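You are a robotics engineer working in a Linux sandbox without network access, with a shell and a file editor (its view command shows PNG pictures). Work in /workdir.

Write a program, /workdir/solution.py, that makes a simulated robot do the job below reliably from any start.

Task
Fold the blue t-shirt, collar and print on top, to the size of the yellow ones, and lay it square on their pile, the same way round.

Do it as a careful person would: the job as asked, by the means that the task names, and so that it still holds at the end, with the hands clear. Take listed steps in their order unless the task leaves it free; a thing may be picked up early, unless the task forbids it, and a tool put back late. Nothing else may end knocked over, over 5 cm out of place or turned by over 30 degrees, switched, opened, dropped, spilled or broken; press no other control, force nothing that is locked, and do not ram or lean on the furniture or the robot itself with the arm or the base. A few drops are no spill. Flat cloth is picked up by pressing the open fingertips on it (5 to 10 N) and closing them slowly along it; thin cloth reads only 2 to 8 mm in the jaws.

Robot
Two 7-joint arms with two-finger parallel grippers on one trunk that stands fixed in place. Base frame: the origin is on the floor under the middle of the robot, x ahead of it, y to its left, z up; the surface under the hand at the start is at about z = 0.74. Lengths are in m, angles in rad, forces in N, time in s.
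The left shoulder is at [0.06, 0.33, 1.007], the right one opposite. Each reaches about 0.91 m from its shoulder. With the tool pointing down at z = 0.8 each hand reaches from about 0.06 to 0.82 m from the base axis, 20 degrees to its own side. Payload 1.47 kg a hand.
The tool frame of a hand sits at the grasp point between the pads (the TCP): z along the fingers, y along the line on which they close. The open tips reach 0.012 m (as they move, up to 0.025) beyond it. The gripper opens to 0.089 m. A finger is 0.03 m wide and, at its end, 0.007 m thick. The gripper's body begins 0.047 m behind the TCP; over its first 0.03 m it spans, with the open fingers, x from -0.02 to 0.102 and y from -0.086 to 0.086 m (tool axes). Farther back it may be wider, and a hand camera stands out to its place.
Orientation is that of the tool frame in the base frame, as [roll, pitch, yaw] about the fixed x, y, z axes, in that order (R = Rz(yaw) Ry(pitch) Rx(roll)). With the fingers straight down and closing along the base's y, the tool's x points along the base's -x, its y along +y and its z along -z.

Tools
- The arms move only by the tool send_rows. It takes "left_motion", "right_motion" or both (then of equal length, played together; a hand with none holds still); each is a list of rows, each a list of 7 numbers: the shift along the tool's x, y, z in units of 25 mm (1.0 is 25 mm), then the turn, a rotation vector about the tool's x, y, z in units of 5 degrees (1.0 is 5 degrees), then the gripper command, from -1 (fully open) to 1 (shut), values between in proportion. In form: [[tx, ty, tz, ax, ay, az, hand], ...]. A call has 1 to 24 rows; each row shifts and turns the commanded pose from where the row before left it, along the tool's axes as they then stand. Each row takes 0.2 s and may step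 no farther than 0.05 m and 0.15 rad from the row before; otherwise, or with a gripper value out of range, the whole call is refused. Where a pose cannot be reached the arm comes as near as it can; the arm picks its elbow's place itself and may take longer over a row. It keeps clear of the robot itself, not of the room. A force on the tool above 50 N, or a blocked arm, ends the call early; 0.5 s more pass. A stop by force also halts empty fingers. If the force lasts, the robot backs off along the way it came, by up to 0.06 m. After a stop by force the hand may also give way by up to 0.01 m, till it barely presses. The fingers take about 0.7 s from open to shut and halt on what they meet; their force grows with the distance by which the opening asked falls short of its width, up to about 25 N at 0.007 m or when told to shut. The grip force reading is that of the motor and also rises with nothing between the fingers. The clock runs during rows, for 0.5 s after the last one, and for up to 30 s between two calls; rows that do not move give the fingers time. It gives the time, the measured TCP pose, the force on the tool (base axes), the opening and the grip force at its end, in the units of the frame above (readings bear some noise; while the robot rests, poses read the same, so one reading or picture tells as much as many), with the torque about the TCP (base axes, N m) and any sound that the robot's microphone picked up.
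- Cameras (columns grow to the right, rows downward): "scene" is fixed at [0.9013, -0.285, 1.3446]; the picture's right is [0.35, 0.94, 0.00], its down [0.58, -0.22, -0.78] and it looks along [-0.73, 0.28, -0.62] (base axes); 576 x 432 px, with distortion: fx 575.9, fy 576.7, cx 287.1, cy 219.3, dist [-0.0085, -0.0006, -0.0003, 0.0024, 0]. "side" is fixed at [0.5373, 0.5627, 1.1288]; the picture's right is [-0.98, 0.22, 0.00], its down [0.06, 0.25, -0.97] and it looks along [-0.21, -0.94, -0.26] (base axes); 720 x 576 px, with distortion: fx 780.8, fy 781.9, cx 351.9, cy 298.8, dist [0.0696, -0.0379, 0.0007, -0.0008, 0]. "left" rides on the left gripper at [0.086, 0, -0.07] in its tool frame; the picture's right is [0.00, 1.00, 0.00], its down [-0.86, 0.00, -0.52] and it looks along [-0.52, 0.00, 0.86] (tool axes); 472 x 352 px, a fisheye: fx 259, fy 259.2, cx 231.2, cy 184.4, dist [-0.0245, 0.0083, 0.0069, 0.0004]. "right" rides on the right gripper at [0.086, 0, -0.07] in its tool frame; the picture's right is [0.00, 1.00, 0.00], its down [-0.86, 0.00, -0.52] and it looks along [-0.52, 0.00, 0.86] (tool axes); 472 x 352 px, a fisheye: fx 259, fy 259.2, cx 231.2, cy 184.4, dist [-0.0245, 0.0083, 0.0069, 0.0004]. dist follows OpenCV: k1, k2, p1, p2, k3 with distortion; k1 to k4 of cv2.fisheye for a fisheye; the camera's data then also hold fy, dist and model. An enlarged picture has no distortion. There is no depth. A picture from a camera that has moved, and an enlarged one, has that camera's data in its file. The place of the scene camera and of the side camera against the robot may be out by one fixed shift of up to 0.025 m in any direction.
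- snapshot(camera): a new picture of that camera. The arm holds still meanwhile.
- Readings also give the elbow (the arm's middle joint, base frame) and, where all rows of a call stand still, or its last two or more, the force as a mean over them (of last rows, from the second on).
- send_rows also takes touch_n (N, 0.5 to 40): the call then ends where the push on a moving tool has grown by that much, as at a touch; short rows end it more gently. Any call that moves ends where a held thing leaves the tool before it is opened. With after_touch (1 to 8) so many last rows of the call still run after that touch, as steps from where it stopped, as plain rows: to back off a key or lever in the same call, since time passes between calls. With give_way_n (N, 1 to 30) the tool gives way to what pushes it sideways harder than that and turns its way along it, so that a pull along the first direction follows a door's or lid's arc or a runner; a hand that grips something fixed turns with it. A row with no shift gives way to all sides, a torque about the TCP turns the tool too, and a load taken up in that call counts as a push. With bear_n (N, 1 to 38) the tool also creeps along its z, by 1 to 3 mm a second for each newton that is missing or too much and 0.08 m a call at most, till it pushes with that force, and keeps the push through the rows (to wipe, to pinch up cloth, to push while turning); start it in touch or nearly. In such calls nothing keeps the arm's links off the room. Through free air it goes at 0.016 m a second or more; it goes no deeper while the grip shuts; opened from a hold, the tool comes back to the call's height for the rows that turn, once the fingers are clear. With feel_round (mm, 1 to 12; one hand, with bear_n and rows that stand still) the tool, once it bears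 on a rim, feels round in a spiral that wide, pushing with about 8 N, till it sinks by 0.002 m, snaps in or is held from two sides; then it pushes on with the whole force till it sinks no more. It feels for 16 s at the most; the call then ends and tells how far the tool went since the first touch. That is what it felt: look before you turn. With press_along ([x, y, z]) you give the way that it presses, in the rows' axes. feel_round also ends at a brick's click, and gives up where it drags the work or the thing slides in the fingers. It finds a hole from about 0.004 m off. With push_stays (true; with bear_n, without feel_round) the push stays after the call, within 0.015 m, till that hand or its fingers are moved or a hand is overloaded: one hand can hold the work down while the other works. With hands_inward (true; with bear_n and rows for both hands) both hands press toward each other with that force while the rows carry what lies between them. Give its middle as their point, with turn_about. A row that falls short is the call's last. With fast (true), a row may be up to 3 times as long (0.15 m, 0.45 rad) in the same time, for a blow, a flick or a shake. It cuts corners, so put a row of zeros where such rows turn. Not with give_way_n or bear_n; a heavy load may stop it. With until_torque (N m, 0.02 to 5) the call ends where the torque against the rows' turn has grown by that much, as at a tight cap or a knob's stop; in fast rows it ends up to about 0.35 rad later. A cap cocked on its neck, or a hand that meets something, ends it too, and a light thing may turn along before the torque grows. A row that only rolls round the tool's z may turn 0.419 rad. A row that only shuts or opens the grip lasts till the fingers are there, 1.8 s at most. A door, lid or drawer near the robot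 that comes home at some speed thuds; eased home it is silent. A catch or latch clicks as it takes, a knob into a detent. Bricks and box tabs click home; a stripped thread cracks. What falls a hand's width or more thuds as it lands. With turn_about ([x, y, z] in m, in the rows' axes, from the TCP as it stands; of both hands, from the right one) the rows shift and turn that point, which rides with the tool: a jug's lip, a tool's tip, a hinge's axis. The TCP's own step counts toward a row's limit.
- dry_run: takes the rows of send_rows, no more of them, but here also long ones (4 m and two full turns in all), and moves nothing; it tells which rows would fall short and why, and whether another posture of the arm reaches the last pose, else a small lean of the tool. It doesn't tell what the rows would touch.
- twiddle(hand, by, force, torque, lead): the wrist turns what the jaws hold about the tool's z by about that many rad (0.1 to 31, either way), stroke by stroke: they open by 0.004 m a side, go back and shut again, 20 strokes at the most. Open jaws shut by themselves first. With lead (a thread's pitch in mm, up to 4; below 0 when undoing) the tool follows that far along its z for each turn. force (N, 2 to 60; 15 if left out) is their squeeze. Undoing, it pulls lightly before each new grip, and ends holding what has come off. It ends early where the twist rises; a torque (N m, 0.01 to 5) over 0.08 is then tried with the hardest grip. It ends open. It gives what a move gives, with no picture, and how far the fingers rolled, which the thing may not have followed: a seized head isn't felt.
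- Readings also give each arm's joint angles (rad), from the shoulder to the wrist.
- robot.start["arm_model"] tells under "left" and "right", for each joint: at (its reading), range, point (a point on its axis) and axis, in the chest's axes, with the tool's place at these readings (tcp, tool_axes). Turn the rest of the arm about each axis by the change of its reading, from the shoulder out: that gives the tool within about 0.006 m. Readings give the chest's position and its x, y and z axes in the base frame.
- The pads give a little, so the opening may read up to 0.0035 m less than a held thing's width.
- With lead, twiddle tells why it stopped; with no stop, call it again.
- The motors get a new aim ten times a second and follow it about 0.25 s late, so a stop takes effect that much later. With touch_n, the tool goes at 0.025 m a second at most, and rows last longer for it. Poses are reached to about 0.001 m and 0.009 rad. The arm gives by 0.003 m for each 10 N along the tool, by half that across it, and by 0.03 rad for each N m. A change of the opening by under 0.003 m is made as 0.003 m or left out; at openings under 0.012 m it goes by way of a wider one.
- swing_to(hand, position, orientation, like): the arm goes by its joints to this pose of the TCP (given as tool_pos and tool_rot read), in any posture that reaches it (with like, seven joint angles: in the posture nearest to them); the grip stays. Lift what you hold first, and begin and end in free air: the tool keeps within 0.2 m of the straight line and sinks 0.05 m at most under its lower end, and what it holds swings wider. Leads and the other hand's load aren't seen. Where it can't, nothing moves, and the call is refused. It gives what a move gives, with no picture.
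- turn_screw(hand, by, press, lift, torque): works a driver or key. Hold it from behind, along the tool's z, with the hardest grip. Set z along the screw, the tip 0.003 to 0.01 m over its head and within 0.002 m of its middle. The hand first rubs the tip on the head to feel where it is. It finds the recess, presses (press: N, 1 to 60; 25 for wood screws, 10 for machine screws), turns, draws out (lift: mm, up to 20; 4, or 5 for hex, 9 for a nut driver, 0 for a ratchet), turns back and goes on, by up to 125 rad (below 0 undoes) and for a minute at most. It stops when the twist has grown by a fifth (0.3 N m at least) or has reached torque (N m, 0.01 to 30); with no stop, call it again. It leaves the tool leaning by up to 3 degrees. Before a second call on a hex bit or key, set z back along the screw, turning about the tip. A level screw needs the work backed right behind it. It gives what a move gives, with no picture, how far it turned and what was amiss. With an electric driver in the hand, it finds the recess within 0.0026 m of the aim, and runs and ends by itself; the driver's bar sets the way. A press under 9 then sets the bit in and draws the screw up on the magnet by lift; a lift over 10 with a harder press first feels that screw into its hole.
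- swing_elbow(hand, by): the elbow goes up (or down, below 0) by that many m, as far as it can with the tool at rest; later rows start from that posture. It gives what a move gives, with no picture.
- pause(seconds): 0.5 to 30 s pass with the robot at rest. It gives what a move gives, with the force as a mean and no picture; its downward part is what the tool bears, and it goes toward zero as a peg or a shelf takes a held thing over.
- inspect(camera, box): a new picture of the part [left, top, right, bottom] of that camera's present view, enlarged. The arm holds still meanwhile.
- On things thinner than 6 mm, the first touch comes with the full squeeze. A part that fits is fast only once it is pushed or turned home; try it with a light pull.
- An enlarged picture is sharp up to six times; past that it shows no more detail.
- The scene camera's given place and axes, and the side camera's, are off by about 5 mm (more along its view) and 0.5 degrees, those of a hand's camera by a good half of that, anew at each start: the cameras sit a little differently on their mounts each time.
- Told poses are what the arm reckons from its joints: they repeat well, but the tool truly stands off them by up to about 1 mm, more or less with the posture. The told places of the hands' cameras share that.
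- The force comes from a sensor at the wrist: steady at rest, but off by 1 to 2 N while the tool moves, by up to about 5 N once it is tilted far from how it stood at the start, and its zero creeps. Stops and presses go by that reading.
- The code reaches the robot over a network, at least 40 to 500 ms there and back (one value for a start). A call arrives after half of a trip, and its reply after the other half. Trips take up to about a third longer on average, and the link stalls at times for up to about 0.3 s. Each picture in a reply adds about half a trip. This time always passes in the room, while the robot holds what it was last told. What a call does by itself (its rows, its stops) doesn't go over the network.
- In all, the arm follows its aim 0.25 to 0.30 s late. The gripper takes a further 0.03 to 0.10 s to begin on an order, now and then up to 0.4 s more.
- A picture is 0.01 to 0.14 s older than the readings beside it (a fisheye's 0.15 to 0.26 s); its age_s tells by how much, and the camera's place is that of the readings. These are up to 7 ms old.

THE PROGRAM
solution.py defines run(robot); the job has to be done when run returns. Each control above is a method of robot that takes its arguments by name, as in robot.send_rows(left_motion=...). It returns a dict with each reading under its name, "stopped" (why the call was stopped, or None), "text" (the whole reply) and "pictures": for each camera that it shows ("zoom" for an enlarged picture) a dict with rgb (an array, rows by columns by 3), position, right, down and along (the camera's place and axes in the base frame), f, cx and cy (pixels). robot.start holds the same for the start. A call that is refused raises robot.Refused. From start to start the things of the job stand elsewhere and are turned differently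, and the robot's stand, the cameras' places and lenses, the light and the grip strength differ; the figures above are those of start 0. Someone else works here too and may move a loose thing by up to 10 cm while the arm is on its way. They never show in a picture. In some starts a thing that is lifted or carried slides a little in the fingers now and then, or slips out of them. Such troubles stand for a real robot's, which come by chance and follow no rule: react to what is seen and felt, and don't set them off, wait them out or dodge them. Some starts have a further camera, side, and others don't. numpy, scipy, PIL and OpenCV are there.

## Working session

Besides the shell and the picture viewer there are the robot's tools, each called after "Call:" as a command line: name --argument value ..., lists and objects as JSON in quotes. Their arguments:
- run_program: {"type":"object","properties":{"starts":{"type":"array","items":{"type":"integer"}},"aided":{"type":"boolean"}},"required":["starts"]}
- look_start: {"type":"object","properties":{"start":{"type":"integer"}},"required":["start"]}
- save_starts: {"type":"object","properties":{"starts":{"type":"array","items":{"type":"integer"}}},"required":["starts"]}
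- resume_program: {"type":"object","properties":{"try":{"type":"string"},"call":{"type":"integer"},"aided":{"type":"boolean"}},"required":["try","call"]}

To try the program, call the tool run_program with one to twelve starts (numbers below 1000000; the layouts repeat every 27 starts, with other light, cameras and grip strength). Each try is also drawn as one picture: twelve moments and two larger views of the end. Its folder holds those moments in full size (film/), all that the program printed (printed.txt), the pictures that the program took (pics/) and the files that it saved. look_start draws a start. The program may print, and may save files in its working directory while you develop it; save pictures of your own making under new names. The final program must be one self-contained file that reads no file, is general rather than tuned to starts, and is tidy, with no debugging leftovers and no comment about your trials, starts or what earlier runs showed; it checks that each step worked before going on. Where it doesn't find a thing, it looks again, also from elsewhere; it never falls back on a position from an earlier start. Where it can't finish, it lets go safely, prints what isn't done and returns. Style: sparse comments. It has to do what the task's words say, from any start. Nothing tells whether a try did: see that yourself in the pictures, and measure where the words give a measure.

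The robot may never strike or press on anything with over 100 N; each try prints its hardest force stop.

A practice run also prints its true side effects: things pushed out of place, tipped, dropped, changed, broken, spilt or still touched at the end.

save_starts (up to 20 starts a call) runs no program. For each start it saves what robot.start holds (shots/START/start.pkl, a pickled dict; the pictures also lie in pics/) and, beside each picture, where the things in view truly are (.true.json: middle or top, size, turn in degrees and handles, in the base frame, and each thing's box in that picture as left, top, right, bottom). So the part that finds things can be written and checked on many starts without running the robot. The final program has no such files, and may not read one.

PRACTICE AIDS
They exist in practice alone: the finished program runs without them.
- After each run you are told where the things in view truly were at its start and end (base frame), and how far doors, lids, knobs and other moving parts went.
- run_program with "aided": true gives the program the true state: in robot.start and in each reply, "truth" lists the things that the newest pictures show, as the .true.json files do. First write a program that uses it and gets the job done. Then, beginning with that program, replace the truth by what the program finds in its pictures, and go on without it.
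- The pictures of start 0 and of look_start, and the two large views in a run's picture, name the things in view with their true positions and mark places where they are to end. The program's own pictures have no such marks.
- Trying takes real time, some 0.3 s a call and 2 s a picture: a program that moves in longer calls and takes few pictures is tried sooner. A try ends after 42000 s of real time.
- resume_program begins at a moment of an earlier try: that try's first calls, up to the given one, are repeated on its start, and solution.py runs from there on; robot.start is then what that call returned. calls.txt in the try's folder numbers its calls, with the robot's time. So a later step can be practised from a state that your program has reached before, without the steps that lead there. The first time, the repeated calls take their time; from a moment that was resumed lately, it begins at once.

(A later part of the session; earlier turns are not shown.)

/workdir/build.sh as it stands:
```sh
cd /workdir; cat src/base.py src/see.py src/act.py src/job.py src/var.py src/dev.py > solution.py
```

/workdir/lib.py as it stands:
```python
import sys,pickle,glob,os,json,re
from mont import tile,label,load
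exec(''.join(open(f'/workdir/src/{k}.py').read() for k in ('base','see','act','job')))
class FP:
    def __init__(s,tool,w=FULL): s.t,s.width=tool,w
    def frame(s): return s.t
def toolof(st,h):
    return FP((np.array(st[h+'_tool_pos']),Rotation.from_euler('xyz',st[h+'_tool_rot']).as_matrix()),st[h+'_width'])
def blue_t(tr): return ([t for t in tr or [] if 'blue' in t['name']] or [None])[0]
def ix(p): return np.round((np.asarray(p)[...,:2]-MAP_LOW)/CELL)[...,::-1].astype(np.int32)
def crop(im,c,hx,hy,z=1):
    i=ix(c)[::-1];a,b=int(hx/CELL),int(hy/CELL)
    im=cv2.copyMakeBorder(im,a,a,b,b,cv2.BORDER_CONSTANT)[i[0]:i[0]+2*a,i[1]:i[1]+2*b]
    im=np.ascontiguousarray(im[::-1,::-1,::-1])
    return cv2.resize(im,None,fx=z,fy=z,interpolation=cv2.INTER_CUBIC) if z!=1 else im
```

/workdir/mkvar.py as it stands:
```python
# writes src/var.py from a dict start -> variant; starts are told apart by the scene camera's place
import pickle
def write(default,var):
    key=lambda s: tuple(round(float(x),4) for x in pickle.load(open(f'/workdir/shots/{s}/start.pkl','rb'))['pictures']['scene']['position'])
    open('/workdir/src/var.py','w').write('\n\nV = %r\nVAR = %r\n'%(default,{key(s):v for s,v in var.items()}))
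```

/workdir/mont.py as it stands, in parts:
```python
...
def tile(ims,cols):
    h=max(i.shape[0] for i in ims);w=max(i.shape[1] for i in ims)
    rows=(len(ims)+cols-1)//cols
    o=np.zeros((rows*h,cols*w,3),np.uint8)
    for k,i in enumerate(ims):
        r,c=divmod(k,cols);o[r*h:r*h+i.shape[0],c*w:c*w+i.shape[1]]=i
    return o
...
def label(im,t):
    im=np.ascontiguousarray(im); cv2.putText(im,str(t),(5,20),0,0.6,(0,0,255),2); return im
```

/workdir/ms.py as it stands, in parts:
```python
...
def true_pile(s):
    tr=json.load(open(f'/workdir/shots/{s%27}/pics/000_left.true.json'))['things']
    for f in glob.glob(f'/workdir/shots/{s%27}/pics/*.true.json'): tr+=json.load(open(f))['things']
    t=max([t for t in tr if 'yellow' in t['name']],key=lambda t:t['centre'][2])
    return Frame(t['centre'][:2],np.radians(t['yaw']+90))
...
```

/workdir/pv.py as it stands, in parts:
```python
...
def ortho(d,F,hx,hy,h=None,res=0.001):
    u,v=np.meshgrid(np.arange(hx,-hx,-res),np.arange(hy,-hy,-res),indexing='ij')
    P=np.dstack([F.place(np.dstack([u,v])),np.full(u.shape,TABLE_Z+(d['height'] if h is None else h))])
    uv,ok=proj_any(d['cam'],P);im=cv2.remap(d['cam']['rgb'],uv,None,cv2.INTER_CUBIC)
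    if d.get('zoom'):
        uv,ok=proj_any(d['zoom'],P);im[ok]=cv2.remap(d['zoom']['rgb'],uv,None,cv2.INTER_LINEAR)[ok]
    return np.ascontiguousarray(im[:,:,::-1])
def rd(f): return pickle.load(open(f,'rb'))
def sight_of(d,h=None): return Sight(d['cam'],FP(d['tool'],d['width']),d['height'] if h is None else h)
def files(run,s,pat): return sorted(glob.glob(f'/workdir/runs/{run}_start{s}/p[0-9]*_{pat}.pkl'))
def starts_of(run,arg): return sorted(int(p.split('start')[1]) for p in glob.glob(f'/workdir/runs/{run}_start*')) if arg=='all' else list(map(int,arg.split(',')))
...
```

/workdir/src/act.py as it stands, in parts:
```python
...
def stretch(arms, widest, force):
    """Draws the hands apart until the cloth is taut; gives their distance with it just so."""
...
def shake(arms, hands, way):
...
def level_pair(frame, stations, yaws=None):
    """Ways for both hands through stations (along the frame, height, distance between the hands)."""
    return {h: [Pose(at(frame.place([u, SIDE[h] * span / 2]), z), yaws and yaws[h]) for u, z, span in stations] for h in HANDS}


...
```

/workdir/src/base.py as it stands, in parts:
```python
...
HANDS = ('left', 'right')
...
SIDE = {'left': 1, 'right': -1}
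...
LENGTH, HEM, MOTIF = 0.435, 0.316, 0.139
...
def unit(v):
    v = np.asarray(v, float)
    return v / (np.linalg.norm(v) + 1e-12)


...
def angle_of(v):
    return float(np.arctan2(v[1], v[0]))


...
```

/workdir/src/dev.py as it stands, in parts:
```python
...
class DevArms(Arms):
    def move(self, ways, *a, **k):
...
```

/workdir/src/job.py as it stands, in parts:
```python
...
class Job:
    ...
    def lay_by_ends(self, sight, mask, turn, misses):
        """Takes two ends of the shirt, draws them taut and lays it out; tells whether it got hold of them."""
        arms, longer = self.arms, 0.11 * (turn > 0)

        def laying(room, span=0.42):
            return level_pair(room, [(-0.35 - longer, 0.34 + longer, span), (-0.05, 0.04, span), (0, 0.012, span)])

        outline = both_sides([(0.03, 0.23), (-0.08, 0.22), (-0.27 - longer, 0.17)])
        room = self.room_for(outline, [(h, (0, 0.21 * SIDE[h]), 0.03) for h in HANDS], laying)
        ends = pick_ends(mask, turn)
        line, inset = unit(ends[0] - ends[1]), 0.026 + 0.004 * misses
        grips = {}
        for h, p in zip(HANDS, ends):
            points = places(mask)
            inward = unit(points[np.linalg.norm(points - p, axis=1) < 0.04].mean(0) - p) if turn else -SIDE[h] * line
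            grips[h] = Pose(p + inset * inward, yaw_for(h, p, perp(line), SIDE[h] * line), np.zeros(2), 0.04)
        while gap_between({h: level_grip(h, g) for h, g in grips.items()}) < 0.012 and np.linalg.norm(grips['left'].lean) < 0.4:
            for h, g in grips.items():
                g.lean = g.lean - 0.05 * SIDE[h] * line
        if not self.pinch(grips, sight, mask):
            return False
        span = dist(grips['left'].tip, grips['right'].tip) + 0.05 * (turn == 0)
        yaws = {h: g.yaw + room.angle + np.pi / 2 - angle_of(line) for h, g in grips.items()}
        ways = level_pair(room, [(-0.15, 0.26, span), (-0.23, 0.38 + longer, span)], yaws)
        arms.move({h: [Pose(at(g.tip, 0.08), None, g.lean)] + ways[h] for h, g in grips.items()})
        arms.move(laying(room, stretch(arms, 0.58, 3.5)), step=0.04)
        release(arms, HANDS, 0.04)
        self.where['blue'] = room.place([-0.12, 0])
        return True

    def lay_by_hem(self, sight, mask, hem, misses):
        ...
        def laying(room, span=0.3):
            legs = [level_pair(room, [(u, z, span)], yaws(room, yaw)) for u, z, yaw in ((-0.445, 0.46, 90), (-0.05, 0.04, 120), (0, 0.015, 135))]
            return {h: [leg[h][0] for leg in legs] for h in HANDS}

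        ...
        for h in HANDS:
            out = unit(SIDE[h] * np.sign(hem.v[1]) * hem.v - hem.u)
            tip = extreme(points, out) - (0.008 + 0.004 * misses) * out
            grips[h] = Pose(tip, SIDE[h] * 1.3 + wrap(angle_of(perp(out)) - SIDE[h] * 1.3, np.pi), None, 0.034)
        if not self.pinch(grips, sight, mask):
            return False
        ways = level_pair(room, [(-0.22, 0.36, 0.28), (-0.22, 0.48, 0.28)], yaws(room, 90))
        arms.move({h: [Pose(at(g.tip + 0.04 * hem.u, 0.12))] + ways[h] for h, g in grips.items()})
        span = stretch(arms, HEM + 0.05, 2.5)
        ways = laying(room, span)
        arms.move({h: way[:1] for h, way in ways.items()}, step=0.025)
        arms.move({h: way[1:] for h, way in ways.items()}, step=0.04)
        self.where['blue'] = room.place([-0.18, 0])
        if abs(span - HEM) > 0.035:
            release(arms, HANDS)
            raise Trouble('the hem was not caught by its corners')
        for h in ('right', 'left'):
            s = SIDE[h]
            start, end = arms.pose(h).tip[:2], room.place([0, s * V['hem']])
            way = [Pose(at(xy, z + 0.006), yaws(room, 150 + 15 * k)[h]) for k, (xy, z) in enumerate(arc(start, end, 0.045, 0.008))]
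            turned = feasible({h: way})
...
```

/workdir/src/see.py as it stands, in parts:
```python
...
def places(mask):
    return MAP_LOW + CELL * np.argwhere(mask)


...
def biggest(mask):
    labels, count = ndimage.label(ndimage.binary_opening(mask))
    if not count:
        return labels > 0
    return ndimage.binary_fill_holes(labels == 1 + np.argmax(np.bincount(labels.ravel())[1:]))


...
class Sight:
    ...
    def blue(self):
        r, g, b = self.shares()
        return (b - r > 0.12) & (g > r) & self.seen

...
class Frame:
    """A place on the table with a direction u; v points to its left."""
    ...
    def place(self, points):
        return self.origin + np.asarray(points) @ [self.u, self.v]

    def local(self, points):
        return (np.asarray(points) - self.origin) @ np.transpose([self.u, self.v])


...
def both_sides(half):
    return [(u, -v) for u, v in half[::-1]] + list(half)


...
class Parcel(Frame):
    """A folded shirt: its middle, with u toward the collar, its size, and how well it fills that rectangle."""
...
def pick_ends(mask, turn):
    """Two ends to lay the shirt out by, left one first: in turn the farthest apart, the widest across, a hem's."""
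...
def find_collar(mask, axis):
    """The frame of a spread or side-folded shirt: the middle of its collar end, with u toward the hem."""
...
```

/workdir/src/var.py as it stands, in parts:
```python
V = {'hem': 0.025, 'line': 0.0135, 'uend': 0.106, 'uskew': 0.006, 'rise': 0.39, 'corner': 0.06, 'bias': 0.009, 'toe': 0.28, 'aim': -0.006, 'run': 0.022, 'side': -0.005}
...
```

View /workdir/v/a.png

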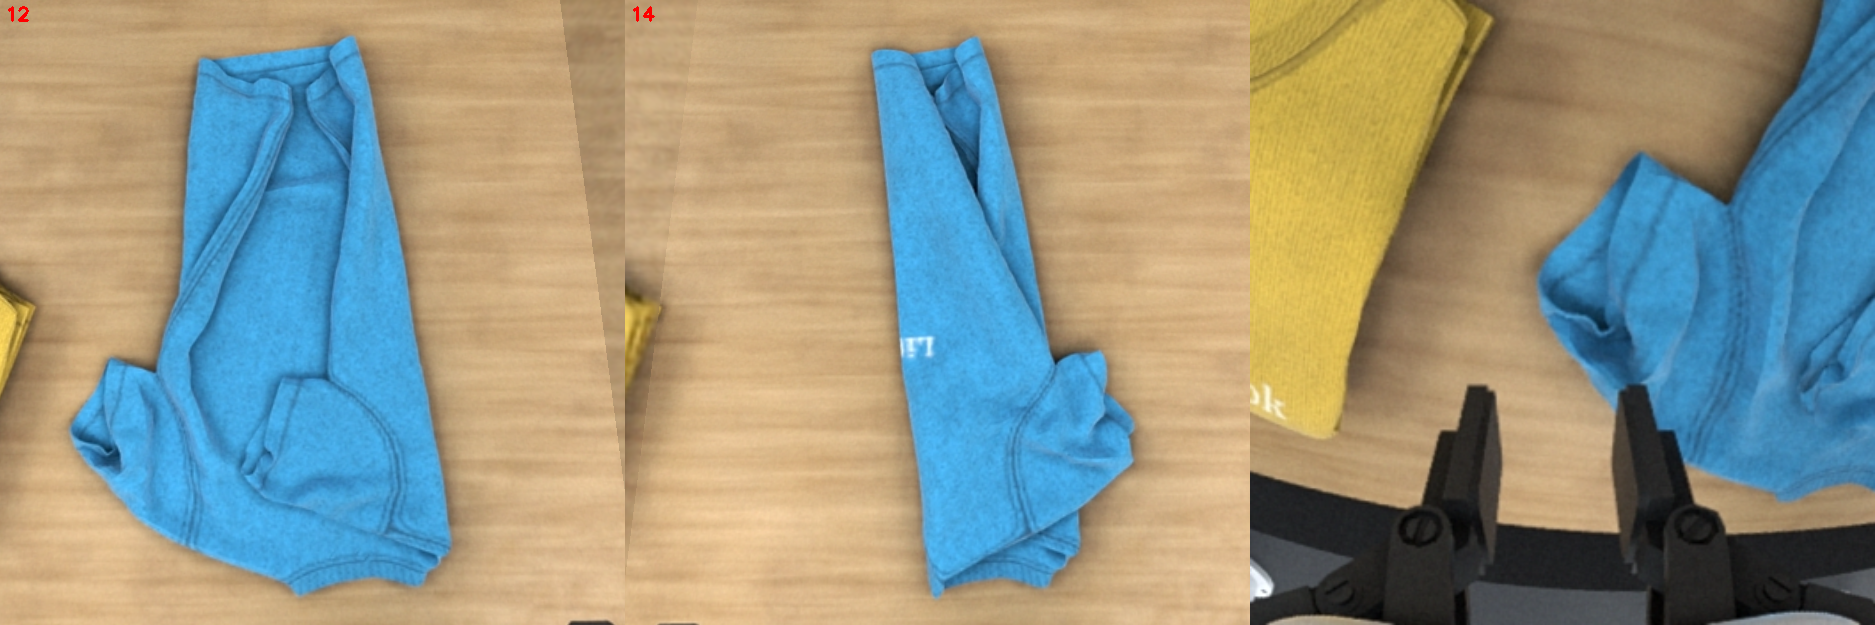

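```bash
cd /workdir && cat > st.py <<'EOF'
# st.py RUN starts : S2 result, strip, parcel, final in the shirt's frame
from pv import *
from ms import true_pile
run=sys.argv[1];ims=[];res=0.0016
for s in starts_of(run,sys.argv[2]):
    f=files(run,s,'fold_sides_blue');g=files(run,s,'stack_blue')
    if not f or not g: continue
    f=[x for x in f if x<g[0]]
    ang=np.radians(float([l for l in open(f'runs/{run}_start{s}/log.txt') if l.startswith('ROOM')][-1].split()[-1]))
    d=rd(f[-1]);F,miss=find_collar(biggest(sight_of(d).blue()),ang);C=Frame(F.place([0.215,0]),F.angle)
    a=ortho(rd(f[0]),C,0.24,0.25,res=res);b=ortho(d,C,0.24,0.115,res=res)
    e=rd(g[0]);P=Parcel(sight_of(e),biggest(sight_of(e).blue()))
    c=ortho(e,Frame(P.origin,F.angle),0.12,0.125,res=res)[:150]
    z=ortho(rd(g[-1]),true_pile(s),0.12,0.125,h=0.05,res=res)[:150]
    ims.append(label(np.hstack([a[:300],b[:300],np.vstack([c,z])]),str(s)))
cv2.imwrite('v/a.png',tile(ims,3))
EOF
python st.py 017 all
```

```text
(no output)
```

View /workdir/v/a.png

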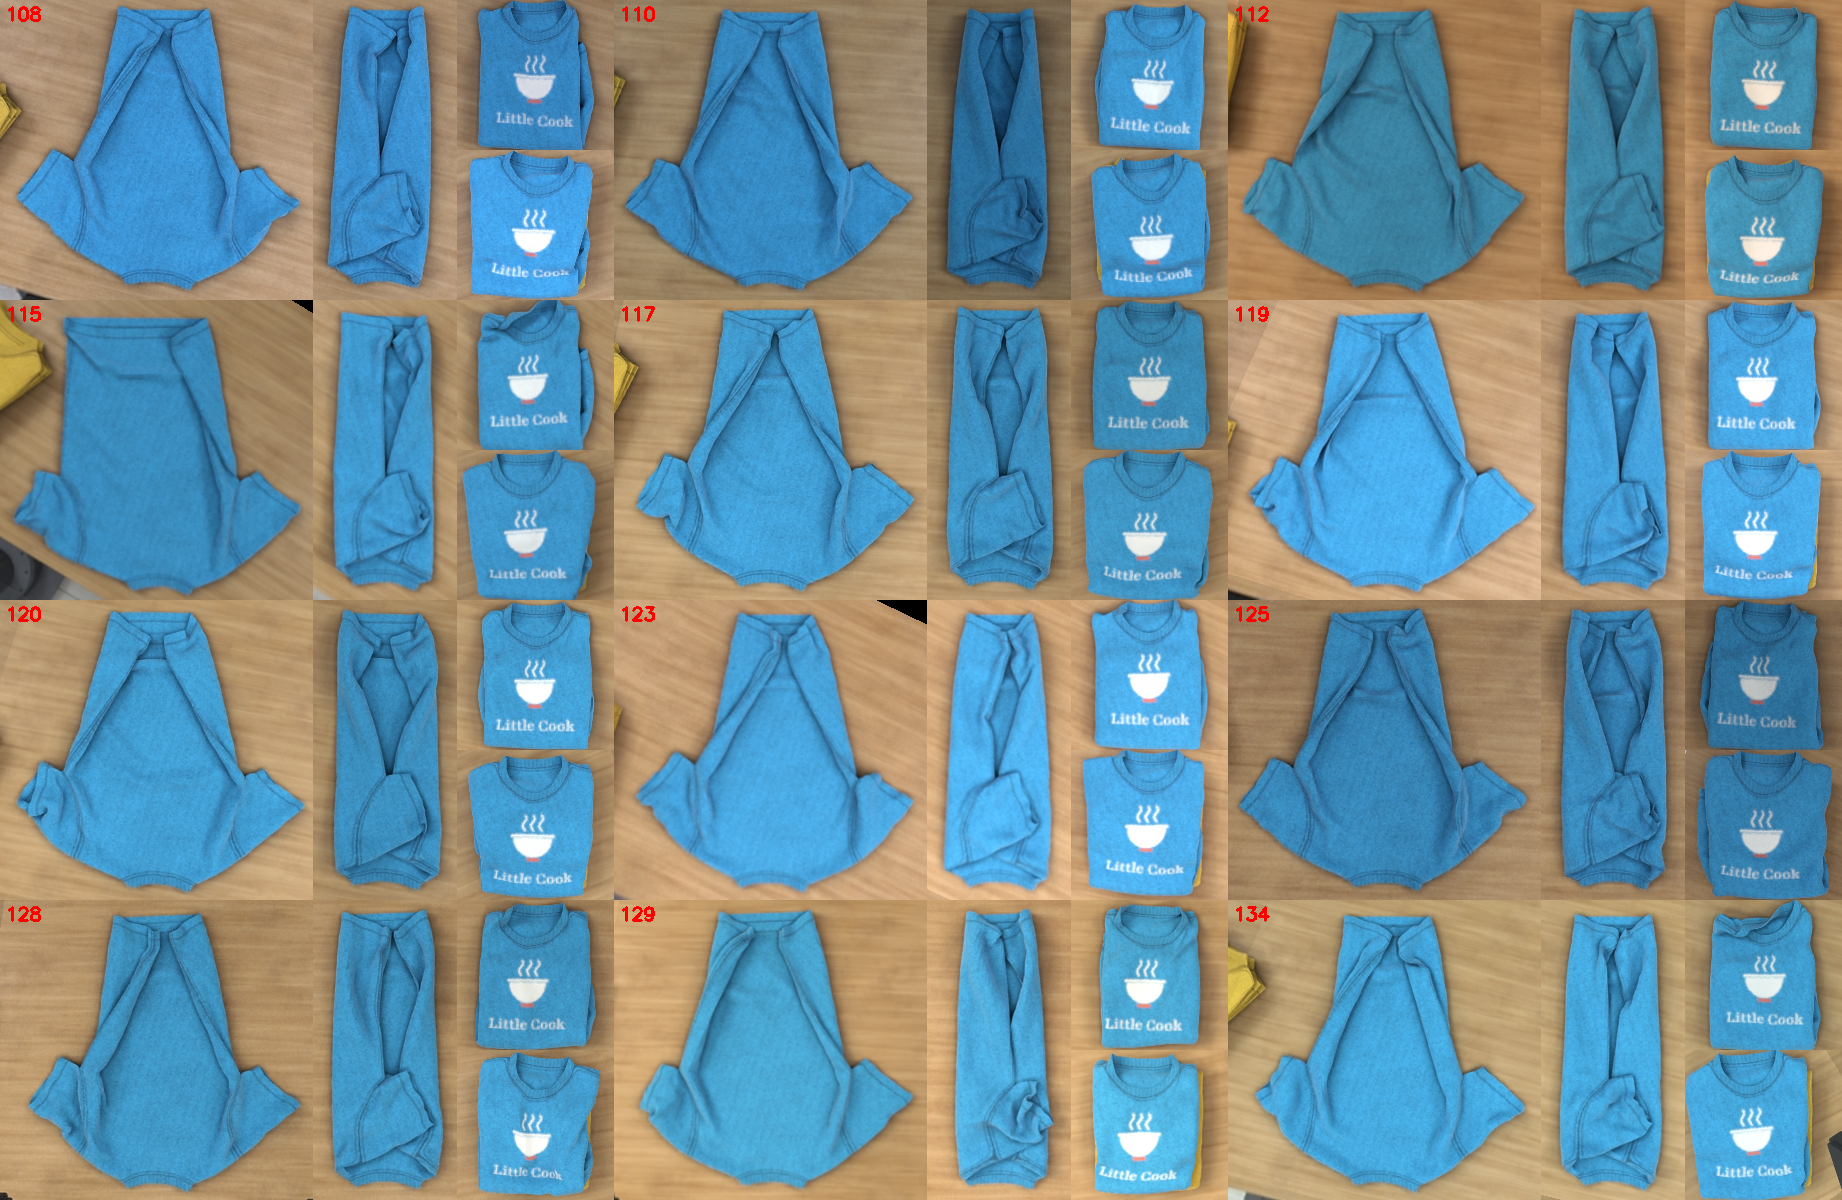

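```bash
cd /workdir && cat > rc.py <<'EOF'
# rc.py RUN starts [skip]: every blue find after the first attempt
from pv import *
run=sys.argv[1];ims=[];first=len(sys.argv)>3
for s in starts_of(run,sys.argv[2]):
    log=open(f'runs/{run}_start{s}/log.txt').read()
    part=log if first else log.partition('ATTEMPT 1')[2]
    for k in re.findall(r'FOUND blue (\d+)',part):
        f=glob.glob(f'runs/{run}_start{s}/p{int(k):02d}_*')[0];d=rd(f);p=places(biggest(sight_of(d).blue()))
        ims.append(label(ortho(d,Frame((p.min(0)+p.max(0))/2,0),0.28,0.28,res=0.0032),'%d %s %s'%(s,k,os.path.basename(f).split('_',1)[1][:5])))
cv2.imwrite('v/a.png',tile(ims,10))
EOF
python rc.py 021 163,164,165,166,167,168,170,182
```

```text
(no output)
```

View /workdir/v/a.png

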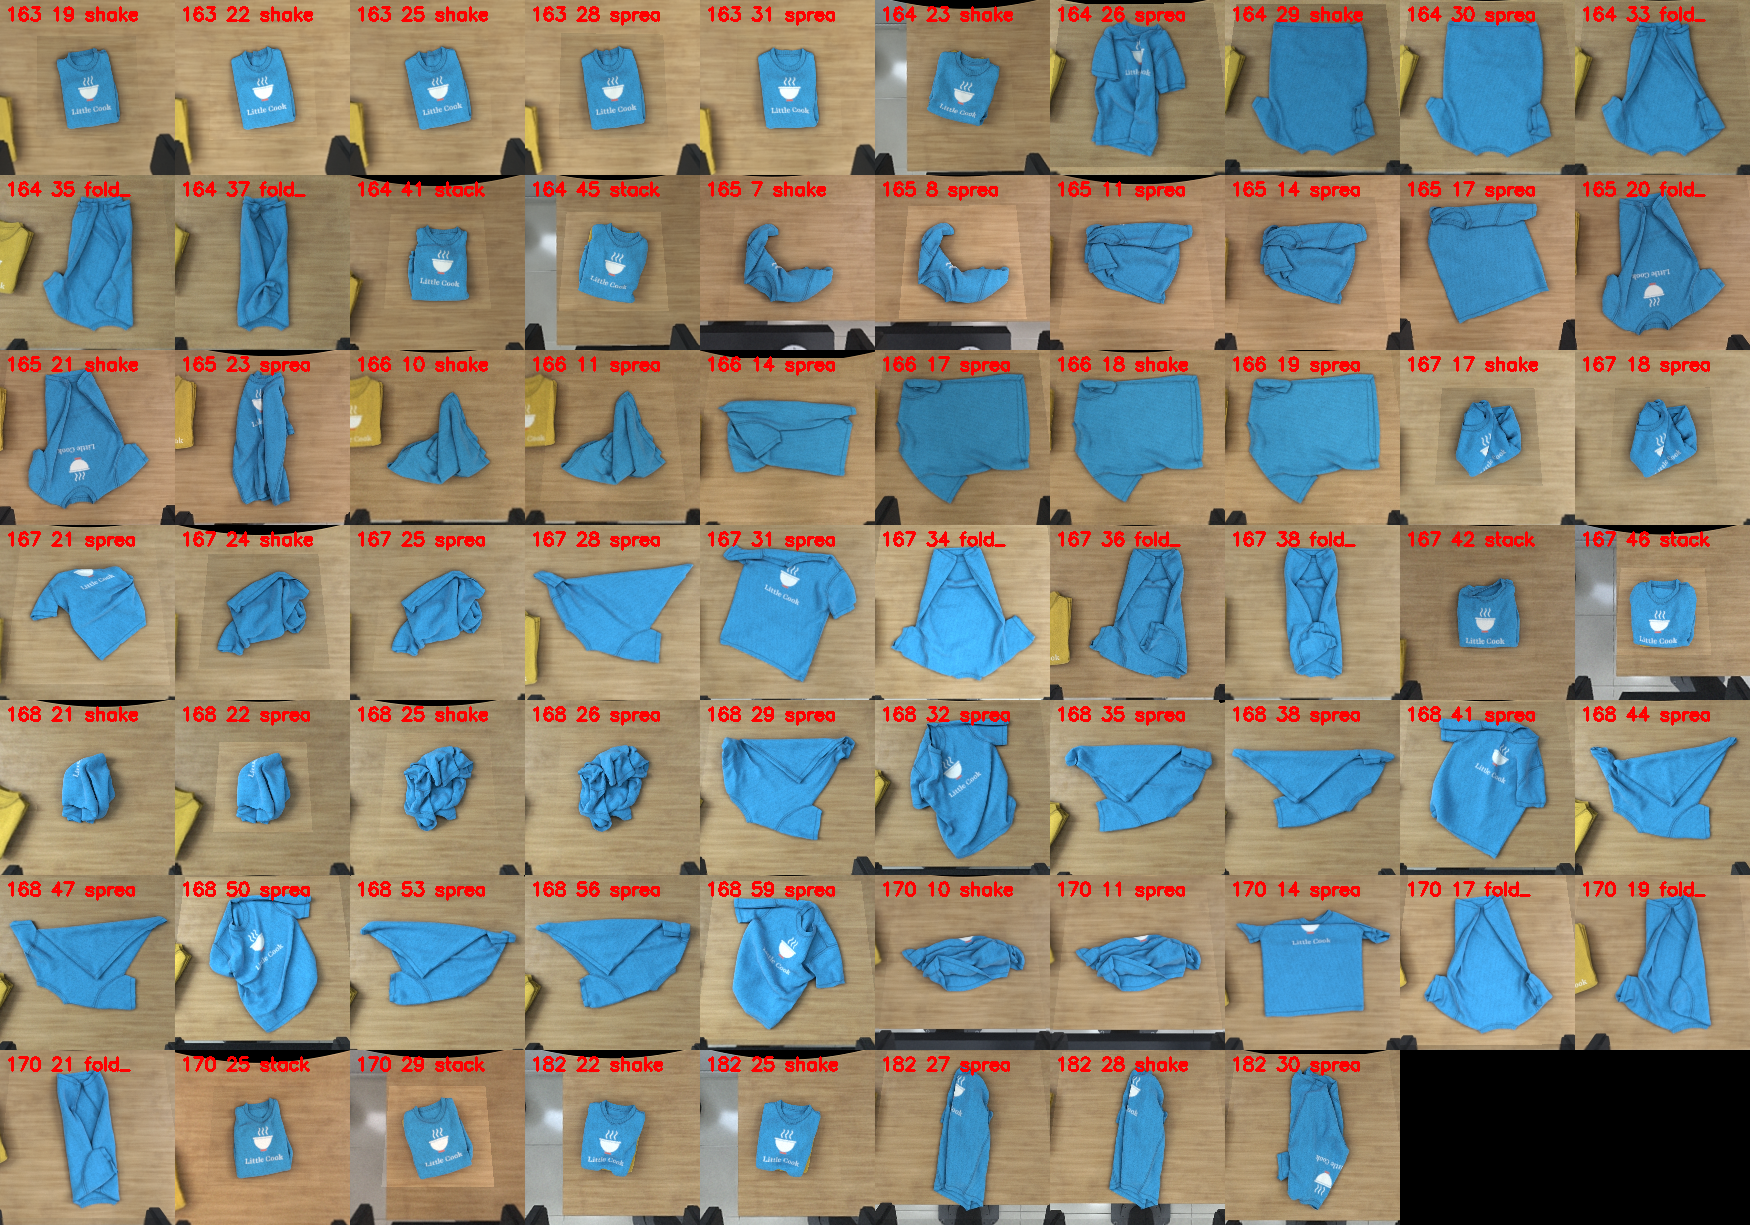

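```bash
cd /workdir
python - <<'EOF'
from pv import *
ims=[]
for run,s in (('021',162),('021',187),('021',167),('017',120),('017',115),('017',110),('017',112),('021',164)):
    f=files(run,s,'spread_blue');log=open(f'runs/{run}_start{s}/log.txt').read()
    d=rd(f[0]);m=biggest(sight_of(d).blue());e=pick_ends(m,0);F=Frame((e[0]+e[1])/2,angle_of(e[0]-e[1])-np.pi/2)
    a=ortho(d,F,0.09,0.135,res=0.0009)
    g=eval(re.search(r'PINCH lay_by_ends True (\{.*?\})',log).group(1))
    for k in g.values():
        for o in (-0.02,0.02):
            u,v=F.local(k[0])+[o,0];cv2.line(a,(int((0.135-v-0.015)/0.0009),int((0.09-u)/0.0009)),(int((0.135-v+0.015)/0.0009),int((0.09-u)/0.0009)),(0,0,255),1)
    for c in blue_t(d['truth'])['own_corners'][2:]:
        u,v=F.local(c[:2]);cv2.circle(a,(int((0.135-v)/0.0009),int((0.09-u)/0.0009)),3,(0,255,0),-1)
    d=rd(f[1]);m=biggest(sight_of(d).blue());e=pick_ends(m,1);F=Frame((e[0]+e[1])/2,angle_of(e[0]-e[1])-np.pi/2)
    b=ortho(d,F,0.09,0.26,res=0.0009)
    ims.append(label(np.hstack([a[:200],b[:200]]),'%d %s'%(s,[k[3] for k in g.values()])))
cv2.imwrite('v/a.png',tile(ims,2))
EOF
```

```text
(no output)
```

View /workdir/v/a.png

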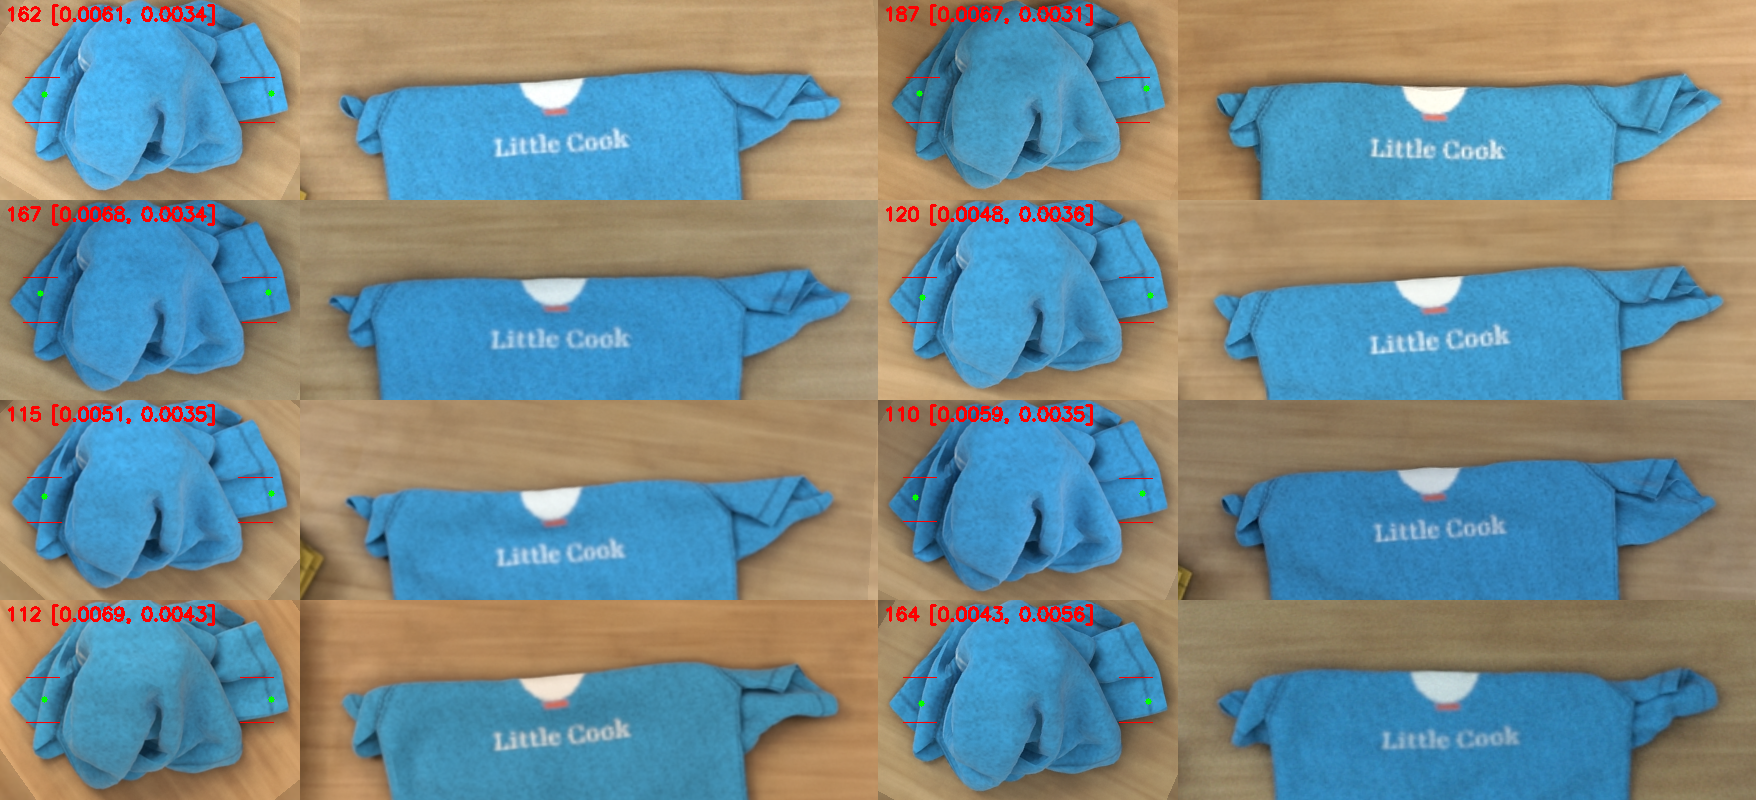

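```bash
cd /workdir && cp -r src old/src_021 && python - <<'EOF'
s=open('src/job.py').read()
s=s.replace("unit(ends[0] - ends[1]), 0.026 + 0.004 * misses","unit(ends[0] - ends[1]), V['s1in'] + 0.004 * misses")
s=s.replace("SIDE[h] * line), np.zeros(2), 0.04)","SIDE[h] * line), np.zeros(2), V['s1w'])")
s=s.replace("def laying(room, span=0.42):","def laying(room, span=0.45):")
s=s.replace("outline = both_sides([(0.03, 0.23), (-0.08, 0.22), (-0.27 - longer, 0.17)])","outline = both_sides([(0.03, 0.24), (-0.08, 0.23), (-0.27 - longer, 0.17)])")
s=s.replace("[(h, (0, 0.21 * SIDE[h]), 0.03) for h in HANDS], laying)","[(h, (0, 0.225 * SIDE[h]), 0.03) for h in HANDS], laying)")
s=s.replace("        span = stretch(arms, HEM + 0.05, 2.5)\n","        span = stretch(arms, HEM + 0.05, 2.5)\n        if V['shake']:\n            arms.move(level_pair(room, [(-0.22, 0.5, span)]))\n            shake(arms, HANDS, -0.11 * room.u)\n")
open('src/job.py','w').write(s)
EOF
echo ok
```

```text
ok
```

Call:
save_starts --starts '[171,172,173,174,175,176,177,178,179,180,183,188]'

```text
shots/171: start.pkl, pics/000_scene.true.json, pics/000_right.true.json, pics/000_left.true.json, pics/000_side.true.json
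shots/172: start.pkl, pics/000_scene.true.json, pics/000_right.true.json, pics/000_left.true.json, pics/000_side.true.json
shots/173: start.pkl, pics/000_scene.true.json, pics/000_right.true.json, pics/000_left.true.json, pics/000_side.true.json
shots/174: start.pkl, pics/000_scene.true.json, pics/000_right.true.json, pics/000_left.true.json, pics/000_side.true.json
shots/175: start.pkl, pics/000_scene.true.json, pics/000_right.true.json, pics/000_left.true.json, pics/000_side.true.json
shots/176: start.pkl, pics/000_scene.true.json, pics/000_right.true.json, pics/000_left.true.json, pics/000_side.true.json
shots/177: start.pkl, pics/000_scene.true.json, pics/000_right.true.json, pics/000_left.true.json, pics/000_side.true.json
shots/178: start.pkl, pics/000_scene.true.json, pics/000_right.true.json, pics/000_left.true.json, pics/000_side.true.json
shots/179: start.pkl, pics/000_scene.true.json, pics/000_right.true.json, pics/000_left.true.json, pics/000_side.true.json
shots/180: start.pkl, pics/000_scene.true.json, pics/000_right.true.json, pics/000_left.true.json, pics/000_side.true.json
shots/183: start.pkl, pics/000_scene.true.json, pics/000_right.true.json, pics/000_left.true.json, pics/000_side.true.json
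shots/188: start.pkl, pics/000_scene.true.json, pics/000_right.true.json, pics/000_left.true.json, pics/000_side.true.json
```

```bash
cd /workdir && grep -n "s1in\|s1w\|V\['shake'\]" src/job.py | cut -c1-120 && python - <<'EOF'
import mkvar
var={}
for s in (171,174,177,180): var[s]=dict(shake=0)
for s in (172,175,178,183): var[s]=dict(shake=1)
for s in (173,176,179,188): var[s]=dict(shake=1,s1in=.026,s1w=.04)
mkvar.write(dict(hem=.025,line=.0165,uend=.106,uskew=.006,rise=.39,corner=.06,bias=.009,toe=.28,aim=-.006,run=.022,side=-.005,s1in=.010,s1w=.034,shake=0,tries=1),var)
EOF
sh build.sh; python fake5.py shake=1 | cut -c1-210; cp solution.py old/sol_022.py
```

```text
160:        line, inset = unit(ends[0] - ends[1]), V['s1in'] + 0.004 * misses
165:            grips[h] = Pose(p + inset * inward, yaw_for(h, p, perp(line), SIDE[h] * line), np.zeros(2), V['s1w'])
206:        if V['shake']:
0 room 0.60 -0.22   0 e0.084 p0.040 l0.0r0.0/53 room 0.70 -0.15   5 e0.063 p0.040 l0.0r0.0/116 r0.0 r0.0 l0.2r0.2/69 l0.2r0.2/47 
1 room 0.64 -0.12   0 e0.072 p0.050 l0.0r0.0/53 room 0.76 -0.06   5 e0.071 p0.029 l0.0r0.0/116 r0.0 r0.0 l0.2r0.2/69 l0.2r0.2/47 {'over r lean': 1.0}
2 room 0.64 -0.07   0 e0.168 p0.042 l0.0r0.0/90 room 0.66 -0.02   0 e0.068 p0.049 l0.0r0.0/116 r0.0 l0.0 l0.2r0.2/69 l0.2r0.2/47 
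3 room 0.55 -0.27   0 e0.080 p0.049 l0.0r0.0/54 room 0.66 -0.20   5 e0.069 p0.043 l0.0r0.0/108 r0.0 r0.0 l0.2r0.2/69 l0.2r0.2/47 
4 room 0.56 -0.23   0 e0.076 p0.049 l0.0r0.0/40 room 0.68 -0.16   5 e0.075 p0.037 l0.0r0.0/114 r0.0 r0.0 l0.2r0.2/69 l0.2r0.2/47 
5 room 0.62 -0.06   0 e0.102 p0.047 l0.0r0.0/90 room 0.71 -0.06   0 e0.072 p0.050 l0.0r0.0/116 r0.0 r0.0 l0.2r0.2/69 l0.2r0.2/47 
6 room 0.63 -0.16   0 e0.164 p0.045 l0.0r0.0/91 room 0.66 -0.10   5 e0.073 p0.046 l0.0r0.0/116 r0.0 r0.0 l0.2r0.2/69 l0.2r0.2/47 
7 room 0.75 -0.34  10 e0.059 p0.035 l0.0r0.0/48 room 0.81 -0.20  25 e0.047 p0.019 l0.0r0.0/104 r0.0 r0.0 l0.2r0.2/62 l0.3r0.2/61 
8 room 0.65 -0.06   0 e0.182 p0.044 l0.0r0.0/53 room 0.66 -0.04   5 e0.071 p0.027 l0.0r0.0/116 r0.0 r0.0 l0.2r0.2/69 l0.2r0.2/47 {'over r lean': 0.8}
9 room 0.64 -0.12   0 e0.074 p0.045 l0.0r0.0/91 room 0.75 -0.04   0 e0.064 p0.042 l0.0r0.0/116 r0.0 l0.0 l0.2r0.2/69 l0.2r0.2/47 {'over r lean': 0.8}
10 room 0.59 -0.22   0 e0.068 p0.051 l0.0r0.0/54 room 0.71 -0.11   5 e0.067 p0.041 l0.0r0.0/116 r0.0 r0.0 l0.2r0.2/69 l0.2r0.2/47 
11 room 0.55 -0.34   0 e0.080 p0.050 l0.0r0.0/52 room 0.66 -0.25  15 e0.075 p0.042 l0.0r0.0/102 r0.0 r0.0 l0.2r0.2/69 l0.2r0.2/47 
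12 room 0.59 -0.21   0 e0.070 p0.046 l0.0r0.0/90 room 0.71 -0.14   5 e0.069 p0.042 l0.0r0.0/116 r0.0 r0.0 l0.2r0.2/69 l0.2r0.2/47 
13 room 0.59 -0.21   0 e0.078 p0.045 l0.0r0.0/54 room 0.70 -0.15  10 e0.068 p0.043 l0.0r0.0/116 r0.0 r0.0 l0.2r0.2/70 l0.2r0.2/47 
14 room 0.65 -0.11   0 e0.086 p0.046 l0.0r0.0/54 room 0.75 -0.11   5 e0.065 p0.044 l0.0r0.0/116 r0.0 r0.0 l0.2r0.2/69 l0.2r0.2/47 
15 room 0.59 -0.39   0 e0.070 p0.048 l0.0r0.0/53 room 0.73 -0.29  20 e0.102 p0.037 l0.0r0.0/101 r0.0 r0.0 l0.2r0.2/51 l0.4r0.2/68 {'_hem l lean': 1.0, '_hem l span': 0.65, 'ides l lean': 1.0}
16 room 0.60 -0.20   0 e0.084 p0.044 l0.0r0.0/52 room 0.71 -0.14   5 e0.073 p0.028 l0.0r0.0/116 r0.0 r0.0 l0.2r0.2/69 l0.2r0.2/47 
17 room 0.60 -0.19   0 e0.140 p0.045 l0.0r0.0/91 room 0.65 -0.15   5 e0.069 p0.049 l0.0r0.0/116 r0.0 r0.0 l0.2r0.2/69 l0.2r0.2/47 
18 room 0.55 -0.22   0 e0.078 p0.049 l0.0r0.0/53 room 0.66 -0.12   5 e0.067 p0.043 l0.0r0.0/115 r0.0 r0.0 l0.2r0.2/69 l0.2r0.2/47 
19 room 0.64 0.00   0 e0.154 p0.258 l0.0r0.0/92 room 0.67 0.01   0 e0.064 p0.224 l0.0r0.0/116 r0.0 l0.0 l0.2r0.2/69 l0.2r0.2/47 {'over r lean': 1.4}
20 room 0.69 -0.01   0 e0.074 p0.053 l0.0r0.0/93 room 0.80 0.00   0 e0.064 p0.093 l0.0r0.0/116 r0.0 l0.0 l0.2r0.2/69 l0.2r0.2/47 {'over r lean': 1.4}
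21 room 0.65 -0.01   0 e0.132 p0.042 l0.0r0.0/54 room 0.71 0.00   0 e0.072 p0.085 l0.0r0.0/116 r0.0 l0.0 l0.2r0.2/69 l0.2r0.2/47 {'over r lean': 0.9}
22 room 0.61 -0.05   0 e0.092 p0.049 l0.0r0.0/54 room 0.71 -0.05   0 e0.072 p0.051 l0.0r0.0/116 r0.0 r0.0 l0.2r0.2/69 l0.2r0.2/47 {'over r lean': 0.9}
23 room 0.63 -0.10   0 e0.106 p0.044 l0.0r0.0/54 room 0.71 -0.10   5 e0.065 p0.043 l0.0r0.0/116 r0.0 r0.0 l0.2r0.2/69 l0.2r0.2/47 {'over r lean': 0.8}
24 room 0.64 -0.11   0 e0.072 p0.043 l0.0r0.0/92 room 0.76 -0.09   5 e0.071 p0.050 l0.0r0.0/116 r0.0 r0.0 l0.2r0.2/69 l0.2r0.2/47 
25 room 0.73 -0.18   0 e0.072 p0.049 l0.0r0.0/91 room 0.83 -0.07   5 e0.051 p0.033 l0.0r0.0/116 r0.0 r0.0 l0.2r0.2/69 l0.2r0.2/47 
26 room 0.68 -0.24   0 e0.068 p0.050 l0.0r0.0/91 room 0.79 -0.12  10 e0.058 p0.039 l0.0r0.0/116 r0.0 r0.0 l0.2r0.2/70 l0.2r0.2/47 
```

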